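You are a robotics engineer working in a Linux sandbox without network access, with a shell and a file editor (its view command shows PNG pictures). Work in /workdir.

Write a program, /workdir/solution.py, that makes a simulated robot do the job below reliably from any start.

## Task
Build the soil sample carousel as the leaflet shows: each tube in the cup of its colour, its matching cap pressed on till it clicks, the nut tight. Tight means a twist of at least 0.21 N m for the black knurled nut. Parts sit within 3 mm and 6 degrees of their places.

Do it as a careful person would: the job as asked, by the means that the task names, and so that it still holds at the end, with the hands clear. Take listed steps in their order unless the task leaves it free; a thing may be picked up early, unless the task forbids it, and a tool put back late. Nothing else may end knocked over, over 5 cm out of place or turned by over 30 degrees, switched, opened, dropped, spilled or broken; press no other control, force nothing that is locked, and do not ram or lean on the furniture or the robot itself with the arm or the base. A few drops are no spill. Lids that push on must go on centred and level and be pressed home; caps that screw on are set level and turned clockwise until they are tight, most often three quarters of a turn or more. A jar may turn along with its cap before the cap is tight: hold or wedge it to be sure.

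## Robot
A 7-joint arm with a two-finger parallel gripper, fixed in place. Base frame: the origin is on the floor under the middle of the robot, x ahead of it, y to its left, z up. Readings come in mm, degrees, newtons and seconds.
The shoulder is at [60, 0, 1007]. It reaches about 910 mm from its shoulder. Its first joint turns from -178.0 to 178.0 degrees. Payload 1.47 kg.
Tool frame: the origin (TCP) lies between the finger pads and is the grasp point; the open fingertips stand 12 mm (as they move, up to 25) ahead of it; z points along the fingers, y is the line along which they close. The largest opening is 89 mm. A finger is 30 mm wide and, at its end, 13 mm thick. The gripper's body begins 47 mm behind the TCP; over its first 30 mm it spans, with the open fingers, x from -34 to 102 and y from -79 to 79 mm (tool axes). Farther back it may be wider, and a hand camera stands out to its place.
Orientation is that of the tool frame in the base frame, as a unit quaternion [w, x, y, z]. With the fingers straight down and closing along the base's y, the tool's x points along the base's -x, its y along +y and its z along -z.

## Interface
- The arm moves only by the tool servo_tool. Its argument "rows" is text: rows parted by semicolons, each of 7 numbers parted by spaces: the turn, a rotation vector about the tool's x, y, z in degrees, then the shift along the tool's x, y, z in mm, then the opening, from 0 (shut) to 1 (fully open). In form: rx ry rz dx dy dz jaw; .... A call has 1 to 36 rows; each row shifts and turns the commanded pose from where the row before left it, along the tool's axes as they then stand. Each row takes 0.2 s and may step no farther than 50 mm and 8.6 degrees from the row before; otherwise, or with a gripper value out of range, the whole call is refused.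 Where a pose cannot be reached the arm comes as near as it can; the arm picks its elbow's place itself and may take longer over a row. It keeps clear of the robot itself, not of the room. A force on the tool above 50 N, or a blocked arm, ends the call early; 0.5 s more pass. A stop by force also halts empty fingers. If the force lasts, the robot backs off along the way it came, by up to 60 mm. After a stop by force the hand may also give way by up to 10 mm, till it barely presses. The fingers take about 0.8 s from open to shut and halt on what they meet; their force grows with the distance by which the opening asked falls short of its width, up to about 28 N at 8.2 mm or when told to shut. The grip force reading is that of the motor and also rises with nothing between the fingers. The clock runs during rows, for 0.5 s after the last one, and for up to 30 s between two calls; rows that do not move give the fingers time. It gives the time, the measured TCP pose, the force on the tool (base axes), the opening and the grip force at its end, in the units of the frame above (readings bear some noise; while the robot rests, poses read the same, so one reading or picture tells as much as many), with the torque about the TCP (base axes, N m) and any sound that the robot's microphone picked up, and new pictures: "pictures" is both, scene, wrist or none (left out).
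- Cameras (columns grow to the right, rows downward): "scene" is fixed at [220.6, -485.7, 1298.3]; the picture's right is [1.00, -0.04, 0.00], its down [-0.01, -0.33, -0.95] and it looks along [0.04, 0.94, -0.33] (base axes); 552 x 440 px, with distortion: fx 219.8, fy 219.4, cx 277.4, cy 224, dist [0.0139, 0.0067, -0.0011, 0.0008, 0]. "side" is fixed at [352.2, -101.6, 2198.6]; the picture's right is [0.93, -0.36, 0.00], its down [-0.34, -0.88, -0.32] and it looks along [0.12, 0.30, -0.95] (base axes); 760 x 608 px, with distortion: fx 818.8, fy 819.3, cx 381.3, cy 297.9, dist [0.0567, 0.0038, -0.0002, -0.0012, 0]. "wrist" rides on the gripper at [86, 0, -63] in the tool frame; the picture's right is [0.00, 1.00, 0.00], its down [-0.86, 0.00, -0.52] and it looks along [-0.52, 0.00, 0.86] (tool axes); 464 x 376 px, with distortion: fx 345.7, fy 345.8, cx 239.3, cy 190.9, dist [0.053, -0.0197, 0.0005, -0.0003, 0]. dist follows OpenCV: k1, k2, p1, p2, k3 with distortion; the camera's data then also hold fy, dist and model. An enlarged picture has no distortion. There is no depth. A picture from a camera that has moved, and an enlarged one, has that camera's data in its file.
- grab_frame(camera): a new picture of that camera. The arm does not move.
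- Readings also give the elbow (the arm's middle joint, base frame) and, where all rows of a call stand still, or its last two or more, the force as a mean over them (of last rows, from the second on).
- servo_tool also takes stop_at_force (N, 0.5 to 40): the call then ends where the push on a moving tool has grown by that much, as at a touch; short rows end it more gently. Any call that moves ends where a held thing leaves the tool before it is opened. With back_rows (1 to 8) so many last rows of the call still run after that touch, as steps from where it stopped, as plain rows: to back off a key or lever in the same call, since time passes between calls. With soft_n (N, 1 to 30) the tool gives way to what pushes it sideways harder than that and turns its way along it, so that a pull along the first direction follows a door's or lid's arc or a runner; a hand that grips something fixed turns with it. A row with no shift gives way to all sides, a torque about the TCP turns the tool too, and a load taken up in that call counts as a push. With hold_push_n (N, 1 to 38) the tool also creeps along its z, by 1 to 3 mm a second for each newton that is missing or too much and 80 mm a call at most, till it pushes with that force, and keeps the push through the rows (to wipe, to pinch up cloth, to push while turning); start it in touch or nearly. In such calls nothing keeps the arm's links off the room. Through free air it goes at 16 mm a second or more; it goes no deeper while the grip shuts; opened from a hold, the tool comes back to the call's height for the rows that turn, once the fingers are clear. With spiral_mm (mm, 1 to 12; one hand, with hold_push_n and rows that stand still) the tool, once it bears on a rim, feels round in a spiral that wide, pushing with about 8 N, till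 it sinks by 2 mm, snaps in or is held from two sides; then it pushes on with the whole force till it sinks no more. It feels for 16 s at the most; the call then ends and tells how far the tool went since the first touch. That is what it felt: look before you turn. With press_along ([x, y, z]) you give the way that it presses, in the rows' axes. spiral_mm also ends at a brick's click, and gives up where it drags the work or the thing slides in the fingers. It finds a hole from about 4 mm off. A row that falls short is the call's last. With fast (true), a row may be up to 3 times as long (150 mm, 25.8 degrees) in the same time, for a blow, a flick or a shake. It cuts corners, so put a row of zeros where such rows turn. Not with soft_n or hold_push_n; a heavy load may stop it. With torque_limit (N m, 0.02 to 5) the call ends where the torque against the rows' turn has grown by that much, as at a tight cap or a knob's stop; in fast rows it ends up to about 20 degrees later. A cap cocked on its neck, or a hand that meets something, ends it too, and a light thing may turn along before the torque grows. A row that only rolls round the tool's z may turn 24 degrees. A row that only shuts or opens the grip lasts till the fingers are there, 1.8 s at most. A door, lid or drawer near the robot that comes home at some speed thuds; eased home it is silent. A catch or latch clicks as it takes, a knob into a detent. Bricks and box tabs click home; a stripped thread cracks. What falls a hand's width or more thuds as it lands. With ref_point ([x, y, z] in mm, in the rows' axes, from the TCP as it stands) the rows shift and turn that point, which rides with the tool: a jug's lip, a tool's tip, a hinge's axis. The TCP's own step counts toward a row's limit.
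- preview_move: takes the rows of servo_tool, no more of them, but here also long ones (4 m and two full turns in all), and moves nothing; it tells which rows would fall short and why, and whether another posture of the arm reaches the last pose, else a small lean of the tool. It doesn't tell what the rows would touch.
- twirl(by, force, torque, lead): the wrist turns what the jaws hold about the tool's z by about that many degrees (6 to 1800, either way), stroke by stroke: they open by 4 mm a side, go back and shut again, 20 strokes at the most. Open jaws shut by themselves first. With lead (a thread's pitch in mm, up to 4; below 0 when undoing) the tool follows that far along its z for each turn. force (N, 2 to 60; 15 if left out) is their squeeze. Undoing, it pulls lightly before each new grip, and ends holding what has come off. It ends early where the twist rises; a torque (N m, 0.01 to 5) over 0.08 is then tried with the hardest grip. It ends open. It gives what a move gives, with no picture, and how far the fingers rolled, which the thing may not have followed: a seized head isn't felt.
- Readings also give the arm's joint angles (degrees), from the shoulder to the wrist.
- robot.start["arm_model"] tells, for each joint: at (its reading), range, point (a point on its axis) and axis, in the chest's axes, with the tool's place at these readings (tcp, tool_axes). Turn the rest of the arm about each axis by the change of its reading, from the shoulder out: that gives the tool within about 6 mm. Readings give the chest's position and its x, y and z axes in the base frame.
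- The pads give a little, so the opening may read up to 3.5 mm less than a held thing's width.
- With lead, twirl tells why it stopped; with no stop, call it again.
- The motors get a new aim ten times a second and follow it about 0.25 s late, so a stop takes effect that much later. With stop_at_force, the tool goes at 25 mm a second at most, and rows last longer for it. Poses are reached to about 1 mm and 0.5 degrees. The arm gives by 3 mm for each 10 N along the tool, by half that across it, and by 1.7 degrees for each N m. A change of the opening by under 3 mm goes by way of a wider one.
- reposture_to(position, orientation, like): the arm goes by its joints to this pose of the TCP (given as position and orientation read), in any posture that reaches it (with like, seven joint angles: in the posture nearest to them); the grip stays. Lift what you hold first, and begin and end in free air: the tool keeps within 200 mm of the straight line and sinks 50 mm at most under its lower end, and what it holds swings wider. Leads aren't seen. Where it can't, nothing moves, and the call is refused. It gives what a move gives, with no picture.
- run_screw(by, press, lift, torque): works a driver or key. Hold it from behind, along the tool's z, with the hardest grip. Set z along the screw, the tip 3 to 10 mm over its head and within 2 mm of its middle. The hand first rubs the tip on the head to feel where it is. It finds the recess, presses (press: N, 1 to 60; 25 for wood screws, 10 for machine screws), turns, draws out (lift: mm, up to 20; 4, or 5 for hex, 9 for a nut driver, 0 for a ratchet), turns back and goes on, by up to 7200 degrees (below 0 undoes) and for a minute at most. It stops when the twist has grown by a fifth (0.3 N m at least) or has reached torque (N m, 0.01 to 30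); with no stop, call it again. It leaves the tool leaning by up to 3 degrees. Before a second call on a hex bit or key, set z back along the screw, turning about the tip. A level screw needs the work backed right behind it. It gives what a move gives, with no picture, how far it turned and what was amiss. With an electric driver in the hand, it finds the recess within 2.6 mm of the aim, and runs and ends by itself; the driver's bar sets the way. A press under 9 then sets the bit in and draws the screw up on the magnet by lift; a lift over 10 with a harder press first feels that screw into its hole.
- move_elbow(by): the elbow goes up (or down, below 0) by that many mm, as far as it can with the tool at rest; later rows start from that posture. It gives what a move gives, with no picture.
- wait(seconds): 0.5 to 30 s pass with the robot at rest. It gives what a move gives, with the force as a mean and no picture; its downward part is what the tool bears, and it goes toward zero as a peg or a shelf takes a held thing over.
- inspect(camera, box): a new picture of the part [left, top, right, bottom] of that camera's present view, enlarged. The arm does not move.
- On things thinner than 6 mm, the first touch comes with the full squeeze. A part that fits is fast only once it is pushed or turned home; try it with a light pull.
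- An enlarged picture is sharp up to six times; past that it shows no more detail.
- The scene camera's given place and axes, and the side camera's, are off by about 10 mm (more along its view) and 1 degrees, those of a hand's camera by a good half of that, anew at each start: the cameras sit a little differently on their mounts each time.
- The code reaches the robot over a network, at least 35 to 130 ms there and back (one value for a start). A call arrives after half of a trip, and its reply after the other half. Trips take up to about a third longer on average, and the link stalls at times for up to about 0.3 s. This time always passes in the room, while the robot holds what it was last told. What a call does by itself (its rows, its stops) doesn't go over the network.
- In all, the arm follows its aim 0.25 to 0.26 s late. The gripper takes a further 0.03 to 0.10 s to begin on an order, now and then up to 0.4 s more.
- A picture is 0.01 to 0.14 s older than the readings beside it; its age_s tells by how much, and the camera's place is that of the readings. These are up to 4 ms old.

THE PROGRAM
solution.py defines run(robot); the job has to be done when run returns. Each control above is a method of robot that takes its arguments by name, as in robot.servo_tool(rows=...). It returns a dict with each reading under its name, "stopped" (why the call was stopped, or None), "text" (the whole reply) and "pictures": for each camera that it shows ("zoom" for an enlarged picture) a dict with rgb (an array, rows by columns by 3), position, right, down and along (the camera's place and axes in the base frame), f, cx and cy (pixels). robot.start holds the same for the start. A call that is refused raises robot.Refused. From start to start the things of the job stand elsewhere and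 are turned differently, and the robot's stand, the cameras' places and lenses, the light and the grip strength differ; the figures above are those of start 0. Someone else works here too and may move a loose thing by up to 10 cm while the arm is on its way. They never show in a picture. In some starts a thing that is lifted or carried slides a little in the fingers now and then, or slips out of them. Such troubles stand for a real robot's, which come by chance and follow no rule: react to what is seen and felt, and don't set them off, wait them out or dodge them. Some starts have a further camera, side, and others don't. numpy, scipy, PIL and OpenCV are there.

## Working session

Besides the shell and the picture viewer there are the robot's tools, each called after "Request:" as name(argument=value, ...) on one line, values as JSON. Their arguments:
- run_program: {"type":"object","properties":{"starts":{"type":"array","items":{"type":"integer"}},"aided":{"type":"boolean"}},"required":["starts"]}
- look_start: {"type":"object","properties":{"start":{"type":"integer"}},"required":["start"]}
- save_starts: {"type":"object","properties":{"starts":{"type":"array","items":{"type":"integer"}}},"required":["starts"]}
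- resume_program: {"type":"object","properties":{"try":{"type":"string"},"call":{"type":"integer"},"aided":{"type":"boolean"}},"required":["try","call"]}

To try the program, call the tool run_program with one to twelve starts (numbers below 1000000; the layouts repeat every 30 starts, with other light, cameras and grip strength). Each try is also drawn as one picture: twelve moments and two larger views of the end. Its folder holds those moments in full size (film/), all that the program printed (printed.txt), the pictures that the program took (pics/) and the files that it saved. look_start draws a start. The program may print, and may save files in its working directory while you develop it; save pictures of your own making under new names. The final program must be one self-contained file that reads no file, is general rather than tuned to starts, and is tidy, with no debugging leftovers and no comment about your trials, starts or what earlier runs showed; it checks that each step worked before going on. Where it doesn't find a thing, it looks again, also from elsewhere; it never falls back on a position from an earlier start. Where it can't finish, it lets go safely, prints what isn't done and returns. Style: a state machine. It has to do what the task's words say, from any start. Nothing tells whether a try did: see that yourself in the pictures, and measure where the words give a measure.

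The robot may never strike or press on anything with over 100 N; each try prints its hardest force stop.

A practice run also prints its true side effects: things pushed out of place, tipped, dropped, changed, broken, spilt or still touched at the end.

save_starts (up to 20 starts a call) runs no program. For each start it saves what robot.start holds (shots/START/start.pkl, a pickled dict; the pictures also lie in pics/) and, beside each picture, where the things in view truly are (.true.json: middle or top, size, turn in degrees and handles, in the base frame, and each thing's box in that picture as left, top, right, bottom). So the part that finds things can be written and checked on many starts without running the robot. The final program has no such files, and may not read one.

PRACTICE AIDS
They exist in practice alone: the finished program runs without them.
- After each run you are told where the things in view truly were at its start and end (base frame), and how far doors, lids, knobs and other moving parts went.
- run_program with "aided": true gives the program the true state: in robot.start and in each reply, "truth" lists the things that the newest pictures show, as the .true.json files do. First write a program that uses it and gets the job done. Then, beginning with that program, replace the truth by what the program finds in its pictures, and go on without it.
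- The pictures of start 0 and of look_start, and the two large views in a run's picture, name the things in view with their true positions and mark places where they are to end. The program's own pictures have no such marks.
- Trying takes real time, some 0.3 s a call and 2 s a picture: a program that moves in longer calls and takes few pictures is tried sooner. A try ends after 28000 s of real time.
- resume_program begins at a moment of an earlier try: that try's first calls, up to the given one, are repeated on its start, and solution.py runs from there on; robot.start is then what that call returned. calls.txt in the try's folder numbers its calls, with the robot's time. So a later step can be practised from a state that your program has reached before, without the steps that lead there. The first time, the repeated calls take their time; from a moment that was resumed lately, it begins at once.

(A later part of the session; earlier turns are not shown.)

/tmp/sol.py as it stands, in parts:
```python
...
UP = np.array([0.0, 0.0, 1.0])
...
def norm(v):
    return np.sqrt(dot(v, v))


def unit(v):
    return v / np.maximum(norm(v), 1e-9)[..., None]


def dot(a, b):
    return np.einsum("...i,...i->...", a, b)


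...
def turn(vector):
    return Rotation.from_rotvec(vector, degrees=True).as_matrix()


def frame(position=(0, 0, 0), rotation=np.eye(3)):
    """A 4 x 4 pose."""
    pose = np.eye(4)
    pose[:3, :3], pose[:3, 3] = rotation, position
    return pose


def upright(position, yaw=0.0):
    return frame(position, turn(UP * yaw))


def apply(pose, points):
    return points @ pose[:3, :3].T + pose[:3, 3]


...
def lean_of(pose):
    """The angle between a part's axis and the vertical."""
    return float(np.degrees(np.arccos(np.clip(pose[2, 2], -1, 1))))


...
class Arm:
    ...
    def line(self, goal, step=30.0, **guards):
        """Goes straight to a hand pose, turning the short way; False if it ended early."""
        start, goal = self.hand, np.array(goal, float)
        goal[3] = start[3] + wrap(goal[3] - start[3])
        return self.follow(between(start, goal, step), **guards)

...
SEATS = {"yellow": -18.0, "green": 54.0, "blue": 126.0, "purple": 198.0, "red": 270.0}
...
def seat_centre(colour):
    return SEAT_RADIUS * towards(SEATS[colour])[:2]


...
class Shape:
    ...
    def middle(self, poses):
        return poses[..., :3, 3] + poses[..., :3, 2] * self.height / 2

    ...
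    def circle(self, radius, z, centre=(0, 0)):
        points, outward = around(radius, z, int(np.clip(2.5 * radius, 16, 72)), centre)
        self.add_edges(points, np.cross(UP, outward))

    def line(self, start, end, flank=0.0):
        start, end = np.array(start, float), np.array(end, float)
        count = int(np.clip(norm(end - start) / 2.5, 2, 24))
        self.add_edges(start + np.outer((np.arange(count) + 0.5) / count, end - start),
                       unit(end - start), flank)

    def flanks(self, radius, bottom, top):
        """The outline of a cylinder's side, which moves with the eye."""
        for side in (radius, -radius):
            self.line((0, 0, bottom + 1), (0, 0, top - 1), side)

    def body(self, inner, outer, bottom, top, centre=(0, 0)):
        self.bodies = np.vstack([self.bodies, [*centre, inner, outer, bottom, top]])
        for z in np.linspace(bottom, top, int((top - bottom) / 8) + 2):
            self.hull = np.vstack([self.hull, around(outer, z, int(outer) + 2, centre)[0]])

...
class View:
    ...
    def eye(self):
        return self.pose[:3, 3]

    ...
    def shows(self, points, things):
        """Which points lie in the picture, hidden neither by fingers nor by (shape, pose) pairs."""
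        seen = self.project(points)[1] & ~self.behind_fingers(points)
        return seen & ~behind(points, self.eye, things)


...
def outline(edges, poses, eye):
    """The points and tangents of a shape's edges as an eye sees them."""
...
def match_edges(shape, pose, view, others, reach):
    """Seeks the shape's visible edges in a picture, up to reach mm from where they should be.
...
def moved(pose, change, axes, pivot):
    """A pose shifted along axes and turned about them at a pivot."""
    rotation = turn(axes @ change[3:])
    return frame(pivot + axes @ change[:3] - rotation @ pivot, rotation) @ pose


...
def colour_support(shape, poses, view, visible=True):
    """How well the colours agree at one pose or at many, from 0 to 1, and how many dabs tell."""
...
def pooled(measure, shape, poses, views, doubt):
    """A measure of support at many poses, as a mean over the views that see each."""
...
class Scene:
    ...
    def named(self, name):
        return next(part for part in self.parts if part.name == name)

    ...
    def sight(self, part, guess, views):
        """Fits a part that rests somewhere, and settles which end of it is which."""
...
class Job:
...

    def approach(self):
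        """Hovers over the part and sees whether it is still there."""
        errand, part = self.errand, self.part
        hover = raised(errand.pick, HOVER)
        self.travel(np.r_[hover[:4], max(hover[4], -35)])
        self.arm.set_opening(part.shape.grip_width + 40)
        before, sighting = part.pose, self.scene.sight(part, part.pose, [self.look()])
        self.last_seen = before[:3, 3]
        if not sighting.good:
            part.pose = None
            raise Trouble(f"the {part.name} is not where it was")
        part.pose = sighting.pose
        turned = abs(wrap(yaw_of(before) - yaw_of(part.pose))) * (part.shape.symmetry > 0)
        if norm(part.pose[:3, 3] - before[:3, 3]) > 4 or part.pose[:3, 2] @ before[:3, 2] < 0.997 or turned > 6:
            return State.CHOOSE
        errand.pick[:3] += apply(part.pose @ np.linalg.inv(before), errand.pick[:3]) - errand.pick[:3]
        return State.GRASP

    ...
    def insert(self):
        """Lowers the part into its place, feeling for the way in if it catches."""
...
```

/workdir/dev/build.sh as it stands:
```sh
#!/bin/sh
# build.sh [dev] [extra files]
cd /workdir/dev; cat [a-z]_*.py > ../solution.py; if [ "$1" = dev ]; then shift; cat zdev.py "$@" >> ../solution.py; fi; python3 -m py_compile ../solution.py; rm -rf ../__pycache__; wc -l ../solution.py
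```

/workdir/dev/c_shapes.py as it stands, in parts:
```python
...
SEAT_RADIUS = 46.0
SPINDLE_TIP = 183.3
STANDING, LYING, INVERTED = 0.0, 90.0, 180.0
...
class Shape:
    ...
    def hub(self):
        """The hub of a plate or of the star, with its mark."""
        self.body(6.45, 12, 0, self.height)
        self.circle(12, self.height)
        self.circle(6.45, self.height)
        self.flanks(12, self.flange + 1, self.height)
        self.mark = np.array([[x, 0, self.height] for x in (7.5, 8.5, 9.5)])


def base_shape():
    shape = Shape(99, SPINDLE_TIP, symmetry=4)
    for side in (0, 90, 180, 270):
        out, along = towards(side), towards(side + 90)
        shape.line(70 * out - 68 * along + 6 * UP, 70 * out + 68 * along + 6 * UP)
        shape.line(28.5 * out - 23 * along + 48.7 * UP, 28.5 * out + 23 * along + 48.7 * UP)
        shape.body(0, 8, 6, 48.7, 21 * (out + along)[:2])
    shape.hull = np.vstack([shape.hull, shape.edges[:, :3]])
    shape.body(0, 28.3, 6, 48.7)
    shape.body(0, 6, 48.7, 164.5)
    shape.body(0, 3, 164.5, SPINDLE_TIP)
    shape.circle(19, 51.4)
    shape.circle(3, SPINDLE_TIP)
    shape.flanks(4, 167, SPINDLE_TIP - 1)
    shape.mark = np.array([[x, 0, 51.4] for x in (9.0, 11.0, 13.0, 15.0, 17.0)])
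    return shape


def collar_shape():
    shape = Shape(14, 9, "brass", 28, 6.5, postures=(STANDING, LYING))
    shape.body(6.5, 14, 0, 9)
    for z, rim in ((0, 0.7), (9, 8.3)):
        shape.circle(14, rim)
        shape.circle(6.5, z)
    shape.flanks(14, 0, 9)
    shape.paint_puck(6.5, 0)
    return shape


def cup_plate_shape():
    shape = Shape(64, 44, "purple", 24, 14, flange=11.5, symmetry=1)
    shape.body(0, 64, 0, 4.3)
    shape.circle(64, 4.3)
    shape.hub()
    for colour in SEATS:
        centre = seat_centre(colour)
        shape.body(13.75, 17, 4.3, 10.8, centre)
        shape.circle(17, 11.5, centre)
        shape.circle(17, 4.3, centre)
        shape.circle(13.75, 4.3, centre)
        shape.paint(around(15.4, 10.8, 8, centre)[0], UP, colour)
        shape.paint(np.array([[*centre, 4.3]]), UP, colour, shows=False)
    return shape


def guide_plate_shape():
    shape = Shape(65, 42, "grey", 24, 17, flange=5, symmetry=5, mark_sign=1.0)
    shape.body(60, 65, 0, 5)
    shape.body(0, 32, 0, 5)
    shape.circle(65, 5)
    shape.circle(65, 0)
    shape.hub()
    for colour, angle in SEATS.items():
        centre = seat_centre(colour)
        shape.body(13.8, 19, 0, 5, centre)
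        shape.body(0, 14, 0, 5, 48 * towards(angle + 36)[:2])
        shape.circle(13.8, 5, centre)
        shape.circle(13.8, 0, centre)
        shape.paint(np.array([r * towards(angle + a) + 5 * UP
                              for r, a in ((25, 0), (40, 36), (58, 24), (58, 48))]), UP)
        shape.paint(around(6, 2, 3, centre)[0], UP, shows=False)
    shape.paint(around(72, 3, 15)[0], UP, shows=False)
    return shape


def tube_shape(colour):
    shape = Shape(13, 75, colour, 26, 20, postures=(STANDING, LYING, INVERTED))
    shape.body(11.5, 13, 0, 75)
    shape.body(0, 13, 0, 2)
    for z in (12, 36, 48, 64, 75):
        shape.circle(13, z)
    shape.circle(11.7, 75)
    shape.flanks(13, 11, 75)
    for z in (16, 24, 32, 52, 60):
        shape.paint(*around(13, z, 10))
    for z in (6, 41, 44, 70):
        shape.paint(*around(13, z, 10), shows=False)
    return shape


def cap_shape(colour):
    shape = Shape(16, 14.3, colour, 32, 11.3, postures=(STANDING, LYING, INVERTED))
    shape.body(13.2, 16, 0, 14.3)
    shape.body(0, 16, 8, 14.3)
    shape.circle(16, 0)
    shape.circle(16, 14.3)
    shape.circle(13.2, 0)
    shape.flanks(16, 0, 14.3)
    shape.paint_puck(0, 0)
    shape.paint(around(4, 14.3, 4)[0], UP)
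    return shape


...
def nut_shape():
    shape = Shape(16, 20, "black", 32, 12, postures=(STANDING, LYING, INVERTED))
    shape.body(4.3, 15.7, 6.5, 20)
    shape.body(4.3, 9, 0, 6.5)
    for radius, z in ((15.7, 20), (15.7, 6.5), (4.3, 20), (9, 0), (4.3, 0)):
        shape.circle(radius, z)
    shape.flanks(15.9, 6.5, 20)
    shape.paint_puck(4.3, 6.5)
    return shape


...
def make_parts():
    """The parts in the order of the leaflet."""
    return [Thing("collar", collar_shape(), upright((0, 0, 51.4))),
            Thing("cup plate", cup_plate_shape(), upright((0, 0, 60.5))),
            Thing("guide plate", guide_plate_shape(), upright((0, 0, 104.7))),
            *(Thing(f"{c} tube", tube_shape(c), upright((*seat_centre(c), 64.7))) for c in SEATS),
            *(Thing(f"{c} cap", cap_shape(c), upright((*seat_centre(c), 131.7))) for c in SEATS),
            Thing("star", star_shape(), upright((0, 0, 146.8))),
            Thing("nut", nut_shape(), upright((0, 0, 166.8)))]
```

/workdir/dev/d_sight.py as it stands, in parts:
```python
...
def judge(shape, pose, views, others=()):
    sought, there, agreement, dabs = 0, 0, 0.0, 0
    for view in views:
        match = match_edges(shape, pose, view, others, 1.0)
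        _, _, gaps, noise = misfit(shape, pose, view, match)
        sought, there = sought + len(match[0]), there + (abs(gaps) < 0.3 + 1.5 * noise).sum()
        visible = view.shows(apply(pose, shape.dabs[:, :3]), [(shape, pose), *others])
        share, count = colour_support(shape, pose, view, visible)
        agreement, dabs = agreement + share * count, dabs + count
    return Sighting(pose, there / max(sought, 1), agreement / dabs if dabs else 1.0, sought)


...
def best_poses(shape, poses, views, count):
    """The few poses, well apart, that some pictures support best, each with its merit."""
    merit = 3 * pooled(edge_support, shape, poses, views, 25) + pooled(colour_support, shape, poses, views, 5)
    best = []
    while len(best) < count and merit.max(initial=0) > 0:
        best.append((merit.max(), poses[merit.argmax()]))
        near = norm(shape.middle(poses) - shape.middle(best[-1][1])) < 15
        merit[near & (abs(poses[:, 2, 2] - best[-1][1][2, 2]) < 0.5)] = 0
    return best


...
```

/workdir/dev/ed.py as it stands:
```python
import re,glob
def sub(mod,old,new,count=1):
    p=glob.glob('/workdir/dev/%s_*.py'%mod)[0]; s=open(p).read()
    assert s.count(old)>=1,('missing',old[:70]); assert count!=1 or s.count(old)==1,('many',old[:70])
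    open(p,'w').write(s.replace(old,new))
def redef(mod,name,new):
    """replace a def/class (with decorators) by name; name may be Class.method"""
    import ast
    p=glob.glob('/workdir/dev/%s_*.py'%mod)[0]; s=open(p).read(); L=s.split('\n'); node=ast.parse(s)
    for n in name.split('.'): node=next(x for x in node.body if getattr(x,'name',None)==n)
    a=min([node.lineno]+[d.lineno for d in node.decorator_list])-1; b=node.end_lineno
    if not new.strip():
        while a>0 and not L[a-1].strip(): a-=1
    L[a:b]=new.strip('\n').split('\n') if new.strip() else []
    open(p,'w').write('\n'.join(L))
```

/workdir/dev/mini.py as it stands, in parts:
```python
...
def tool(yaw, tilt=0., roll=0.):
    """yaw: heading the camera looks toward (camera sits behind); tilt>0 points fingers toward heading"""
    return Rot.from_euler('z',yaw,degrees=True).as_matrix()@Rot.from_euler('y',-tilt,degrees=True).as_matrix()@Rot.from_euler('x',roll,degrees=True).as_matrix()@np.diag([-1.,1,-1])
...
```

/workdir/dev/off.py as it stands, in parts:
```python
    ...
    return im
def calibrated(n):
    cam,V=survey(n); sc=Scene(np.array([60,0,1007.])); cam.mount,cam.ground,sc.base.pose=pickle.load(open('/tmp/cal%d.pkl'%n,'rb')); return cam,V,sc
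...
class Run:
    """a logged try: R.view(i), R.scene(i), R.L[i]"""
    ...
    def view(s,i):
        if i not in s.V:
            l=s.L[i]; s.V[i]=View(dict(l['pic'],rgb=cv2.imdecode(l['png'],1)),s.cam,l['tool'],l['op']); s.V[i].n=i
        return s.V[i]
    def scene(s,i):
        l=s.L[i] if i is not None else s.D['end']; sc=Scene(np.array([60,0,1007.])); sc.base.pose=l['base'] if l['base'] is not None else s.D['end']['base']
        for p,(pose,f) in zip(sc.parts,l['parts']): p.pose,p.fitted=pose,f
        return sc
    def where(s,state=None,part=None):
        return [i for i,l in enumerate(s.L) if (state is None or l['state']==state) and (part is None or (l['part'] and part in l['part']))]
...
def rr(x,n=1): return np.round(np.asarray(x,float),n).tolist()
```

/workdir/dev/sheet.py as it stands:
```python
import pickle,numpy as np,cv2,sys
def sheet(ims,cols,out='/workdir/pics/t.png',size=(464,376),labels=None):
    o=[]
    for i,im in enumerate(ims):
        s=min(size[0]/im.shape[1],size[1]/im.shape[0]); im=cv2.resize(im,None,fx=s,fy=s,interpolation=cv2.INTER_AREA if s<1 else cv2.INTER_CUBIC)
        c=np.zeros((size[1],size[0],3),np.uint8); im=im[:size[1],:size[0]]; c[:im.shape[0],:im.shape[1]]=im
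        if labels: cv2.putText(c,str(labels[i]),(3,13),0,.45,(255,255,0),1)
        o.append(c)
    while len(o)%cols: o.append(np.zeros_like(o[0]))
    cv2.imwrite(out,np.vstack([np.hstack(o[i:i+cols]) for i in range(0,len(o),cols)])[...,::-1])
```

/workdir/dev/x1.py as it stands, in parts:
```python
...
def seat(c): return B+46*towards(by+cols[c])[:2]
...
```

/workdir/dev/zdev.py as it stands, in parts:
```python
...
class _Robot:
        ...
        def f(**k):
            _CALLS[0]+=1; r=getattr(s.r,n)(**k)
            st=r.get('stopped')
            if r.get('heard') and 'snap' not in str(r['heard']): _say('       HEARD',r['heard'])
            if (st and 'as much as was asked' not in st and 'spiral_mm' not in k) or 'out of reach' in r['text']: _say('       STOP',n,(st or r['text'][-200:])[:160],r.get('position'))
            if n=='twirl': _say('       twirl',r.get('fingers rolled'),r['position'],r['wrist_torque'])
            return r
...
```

```bash
cd /workdir/dev && cat > bundle.py <<'EOF'
"""offline: joint fit of mounts, poses and the radius/height of each circle of the shapes"""
from off import *
from scipy.optimize import least_squares
from scipy.sparse import lil_matrix
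def groups(shape):
    E=shape.edges; g=np.full(len(E),-1); names=[]; out=np.zeros((len(E),3))
    for i,e in enumerate(E):
        if e[6]: key=('flank',abs(e[6]))
        else:
            o=np.cross(e[3:6],UP); key=None
            for c in [np.zeros(2)]+[seat_centre(k) for k in SEATS]:
                d=np.r_[e[:2]-c,0]
                if norm(np.cross(unit(d),o))<1e-3: key=('c%d'%c.any(),round(float(norm(d)),1),round(float(e[2]),1)); out[i]=unit(d); break
            if key is None: key=('line',round(float(e[2]),1)); out[i]=o*np.sign(dot(o,e[:3])+1e-9)
        if key not in names: names.append(key)
        g[i]=names.index(key)
    return g,names,out
def kind(n): return n.split()[-1] if n.split()[-1] in('tube','cap') else n
runs=[Run(n) for n in sys.argv[1:]]; G={}; obs=[]; P=[]; prior=[]
def new(n,s): a=len(prior); prior.extend(np.broadcast_to(s,n)); return slice(a,a+n)
for R in runs:
    ms=new(6,[5,5,5,1,1,1]); R.ms=ms; R.m0=R.cam.mount.copy()
    inst=[]
    sc=R.scene(None); b=sc.base; b.pose[2,3]=740.; inst.append((b,b.pose,[R.view(i) for i in R.where('calibrate')],[],0))
    for i in R.where('approach'):
        sc=R.scene(i); p=sc.named(R.L[i]['part']); v=R.view(i)
        if lean_of(p.pose)>5 or p.pose[2,3]>743: continue
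        s=sc.sight(p,p.pose,[v])
        if s.edges<.4 or lean_of(s.pose)>5: continue
        s.pose[2,3]=740.; V=[v]
        if R.L[i+1]['state'] in('align',): pass
        inst.append((p,s.pose,V,sc.others(p),0))
    sc=R.scene(None)
    for p in sc.parts:
        if not p.fitted: continue
        i=R.where('check',p.name)
        if not i: continue
        i=i[-1]; s2=R.scene(i); q=s2.named(p.name); inst.append((q,p.pose,[R.view(i)],s2.others(q),1))
    for p,pose,V,others,free in inst:
        k=kind(p.name)
        if k not in G: g,names,out=groups(p.shape); G[k]=(g,names,out,new(2*len(names),.5),new(1,2))
        ps=new(6,[3,3,.02,2*free*(k in('tube','cap'))+1e-3,2*free*(k in('tube','cap'))+1e-3,3])
        for v in V: obs.append((R,p,k,pose,ps,v,match_edges(p.shape,pose,v,others,1.0),free))
prior=np.array(prior)
def one(x,o):
    R,p,k,pose,ps,v,(so,f,pl),free=o; g,names,out,gs,zs=G[k]; E=p.shape.edges[so[f]].copy(); d=x[gs].reshape(-1,2)[g[so[f]]]
    E[:,:3]+=out[so[f]]*d[:,:1]+UP*d[:,1:]*(E[:,6:]==0); E[:,6]+=np.sign(E[:,6])*d[:,0]
    if free: pose=pose.copy(); pose[2,3]=740+p.seat[2,3]+x[zs][0]
    pose=moved(pose,x[ps],np.eye(3),p.shape.middle(pose)); c=v.tool@R.m0@frame(x[R.ms][:3],turn(x[R.ms][3:])); pts=outline(E,pose,c[:3,3])[0]; ray=pts-c[:3,3]
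    r=dot(pl[f]@c[:3,:3].T,ray)/np.hypot(.15,.4*norm(ray)/v.focal); return .5*np.sign(r)*np.sqrt(np.log1p(r*r))
x=np.zeros(len(prior))
for it in range(8):
    H=np.diag(1/prior**2); b=-x/prior**2
    for o in obs:
        idx=np.r_[o[0].ms,o[4],G[o[2]][3],G[o[2]][4]]; r=one(x,o); J=np.zeros((len(r),len(idx)))
        for j,i in enumerate(idx): y=x.copy(); y[i]+=1e-3; J[:,j]=(one(y,o)-r)/1e-3
        H[np.ix_(idx,idx)]+=J.T@J; b[idx]-=J.T@r
    x+=np.linalg.solve(H,b)
sd=np.sqrt(np.diag(np.linalg.inv(H)))
for R in runs: print(R.dir,'mount change',rr(x[R.ms],2),rr(sd[R.ms],2))
for k,(g,names,out,gs,zs) in G.items():
    print(k,'seat dz %.2f(%.2f)'%(x[zs][0],sd[zs][0]),' '.join('%s:%+.2f,%+.2f%s'%('/'.join(map(str,n)),*d,'?' if s.max()>.4 else '') for n,d,s in zip(names,x[gs].reshape(-1,2),sd[gs].reshape(-1,2)) if s.min()<.45))
EOF
export OMP_NUM_THREADS=1 OPENBLAS_NUM_THREADS=1; time python3 bundle.py 014_start0
```

```text
/workdir/runs/014_start0 mount change [0.14, 0.0, 0.76, 0.0, -0.05, 0.11] [0.11, 0.14, 0.17, 0.03, 0.03, 0.05]
base seat dz 0.00(2.00) line/6.0:-0.51,-0.15 c1/113.7/6.0:-0.31,-0.08? line/48.7:-0.04,-0.28 c0/19.0/51.4:+0.32,+0.07 c0/3.0/183.3:-0.08,-0.20 flank/4.0:-0.16,+0.00?
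guide plate seat dz 0.24(0.17) c0/65.0/5.0:+0.12,+0.45 c0/65.0/0.0:+0.04,+0.05? c0/12.0/42.0:-0.02,+0.07 c0/6.5/42.0:-0.19,+0.05 flank/12.0:-0.14,+0.00? c1/13.8/5.0:-0.05,+0.44 c1/13.8/0.0:-0.14,+0.43 c1/40.3/5.0:-0.04,+0.01? c1/67.9/5.0:+0.04,-0.01? c1/40.3/0.0:+0.01,-0.00? c1/73.7/5.0:-0.09,+0.02? c1/101.3/5.0:+0.02,-0.00? c1/73.7/0.0:+0.10,-0.02?
cap seat dz 1.21(0.56) c0/16.0/0.0:-0.17,-0.12 c0/16.0/14.3:-0.70,-0.04 flank/16.0:-0.29,+0.00?
collar seat dz 1.68(1.55) c0/14.0/0.7:-0.11,+0.16? c0/6.5/0.0:+0.25,+0.11? c0/14.0/8.3:-0.05,-0.18 c0/6.5/9.0:+0.33,-0.13 flank/14.0:-0.05,+0.00?
cup plate seat dz 0.42(0.23) c0/64.0/4.3:-0.02,-0.38 c0/12.0/44.0:+0.07,-0.11 c0/6.5/44.0:-0.15,-0.11 flank/12.0:+0.02,+0.00? c1/17.0/11.5:-0.12,-0.18 c1/17.0/4.3:-0.14,+0.14 c1/13.8/4.3:-0.02,+0.57 c1/13.7/4.3:+0.04,+0.49 c1/37.1/11.5:-0.01,-0.01? c1/71.1/11.5:-0.09,-0.04? c1/37.1/4.3:+0.07,+0.02? c1/67.8/4.3:+0.13,+0.06? c1/70.5/11.5:+0.03,+0.01? c1/104.5/11.5:-0.08,-0.05? c1/70.5/4.3:-0.09,-0.03? c1/101.2/4.3:+0.14,+0.08?
tube seat dz 0.14(0.53) c0/13.0/12.0:-0.11,+0.26? c0/13.0/36.0:-0.06,-0.26 c0/13.0/48.0:-0.11,+0.05 c0/13.0/64.0:+0.03,+0.02 c0/13.0/75.0:-0.31,-0.09 c0/11.7/75.0:-0.33,-0.06 flank/13.0:-0.03,+0.00?
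star seat dz 0.98(0.39) c0/12.0/20.0:+0.01,-0.10 c0/6.5/20.0:-0.23,+0.11 flank/12.0:-0.04,+0.00? line/5.0:+0.04,+0.07 c1/8.0/5.0:-0.12,-0.13 c0/54.0/5.0:-0.15,-0.14?
nut seat dz 0.64(0.62) c0/15.7/20.0:-0.21,-0.66 c0/15.7/6.5:-0.10,+0.34 c0/4.3/20.0:-0.16,+0.25 flank/15.9:-0.16,+0.00?
real	0m15.263s
user	0m14.423s
sys	0m0.557s
```

```bash
cd /workdir/dev && cat > /tmp/e.py <<'EOF'
import sys; sys.path.insert(0,'/workdir/dev')
from ed import *
sub('c','''        shape.line(70 * out - 68 * along + 6 * UP, 70 * out + 68 * along + 6 * UP)
        shape.line(28.5 * out - 23 * along + 48.7 * UP, 28.5 * out + 23 * along + 48.7 * UP)''','''        shape.line(69.6 * out - 68 * along + 5.9 * UP, 69.6 * out + 68 * along + 5.9 * UP)
        shape.line(28.5 * out - 23 * along + 48.5 * UP, 28.5 * out + 23 * along + 48.5 * UP)''')
sub('c','shape.circle(19, 51.4)','shape.circle(19.3, 51.4)')
sub('c','SPINDLE_TIP = 183.3','SPINDLE_TIP = 183.1')
sub('c','shape.circle(6.5, z)','shape.circle(6.8, z)')
sub('c','self.circle(6.45, self.height)','self.circle(6.3, self.height)')
sub('c','''    shape.circle(64, 4.3)''','''    shape.circle(64, 4.0)''')
sub('c','''shape.circle(17, 11.5, centre)''','''shape.circle(16.9, 11.3, centre)''')
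sub('c','''shape.circle(13.75, 4.3, centre)''','''shape.circle(13.75, 4.8, centre)''')
sub('c','''    shape.circle(65, 5)
''','''    shape.circle(65, 5.4)
''')
sub('c','''        shape.circle(13.8, 5, centre)
        shape.circle(13.8, 0, centre)''','''        shape.circle(13.75, 5.4, centre)
        shape.circle(13.75, 0.4, centre)''')
sub('c','''    for z in (12, 36, 48, 64, 75):
        shape.circle(13, z)
    shape.circle(11.7, 75)''','''    for z in (12, 36, 48, 64):
        shape.circle(13, z)
    shape.circle(12.7, 75)
    shape.circle(11.4, 75)''')
sub('c','''    shape.body(13.2, 16, 0, 14.3)
    shape.body(0, 16, 8, 14.3)
    shape.circle(16, 0)
    shape.circle(16, 14.3)
    shape.circle(13.2, 0)
    shape.flanks(16, 0, 14.3)''','''    shape.body(13.2, 15.6, 0, 14.3)
    shape.body(0, 15.4, 8, 14.3)
    shape.circle(15.85, 0)
    shape.circle(15.35, 14.3)
    shape.circle(13.2, 0)
    shape.flanks(15.8, 0, 14.3)''')
sub('c','((15.7, 20), (15.7, 6.5), (4.3, 20), (9, 0), (4.3, 0))','((15.5, 19.5), (15.6, 6.8), (4.2, 20), (9, 0), (4.3, 0))')
sub('c','shape.body(4.3, 15.7, 6.5, 20)','shape.body(4.3, 15.6, 6.8, 19.6)')
sub('c','shape.flanks(15.9, 6.5, 20)','shape.flanks(15.8, 6.5, 20)')
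sub('c','upright((0, 0, 51.4))','upright((0, 0, 51.7))'); sub('c','upright((0, 0, 60.5))','upright((0, 0, 60.9))'); sub('c','upright((0, 0, 104.7))','upright((0, 0, 105.0))')
sub('c','64.7','64.9'); sub('c','131.7','132.2'); sub('c','146.8','147.3'); sub('c','166.8','167.3')
sub('d','''        visible = view.shows(apply(pose, shape.dabs[:, :3]), [(shape, pose), *others])
        share, count = colour_support(shape, pose, view, visible)
        agreement, dabs = agreement + share * count, dabs + count''','''        if shape.colour:
            visible = view.shows(apply(pose, shape.dabs[:, :3]), [(shape, pose), *others])
            share, count = colour_support(shape, pose, view, visible)
            agreement, dabs = agreement + share * count, dabs + count''')
sub('d','''    merit = 3 * pooled(edge_support, shape, poses, views, 25) + pooled(colour_support, shape, poses, views, 5)
''','''    merit = 3 * pooled(edge_support, shape, poses, views, 25)
    if shape.colour:
        merit += pooled(colour_support, shape, poses, views, 5)
''')
EOF
python3 /tmp/e.py && sh build.sh dev
```

```text
1834 ../solution.py
```

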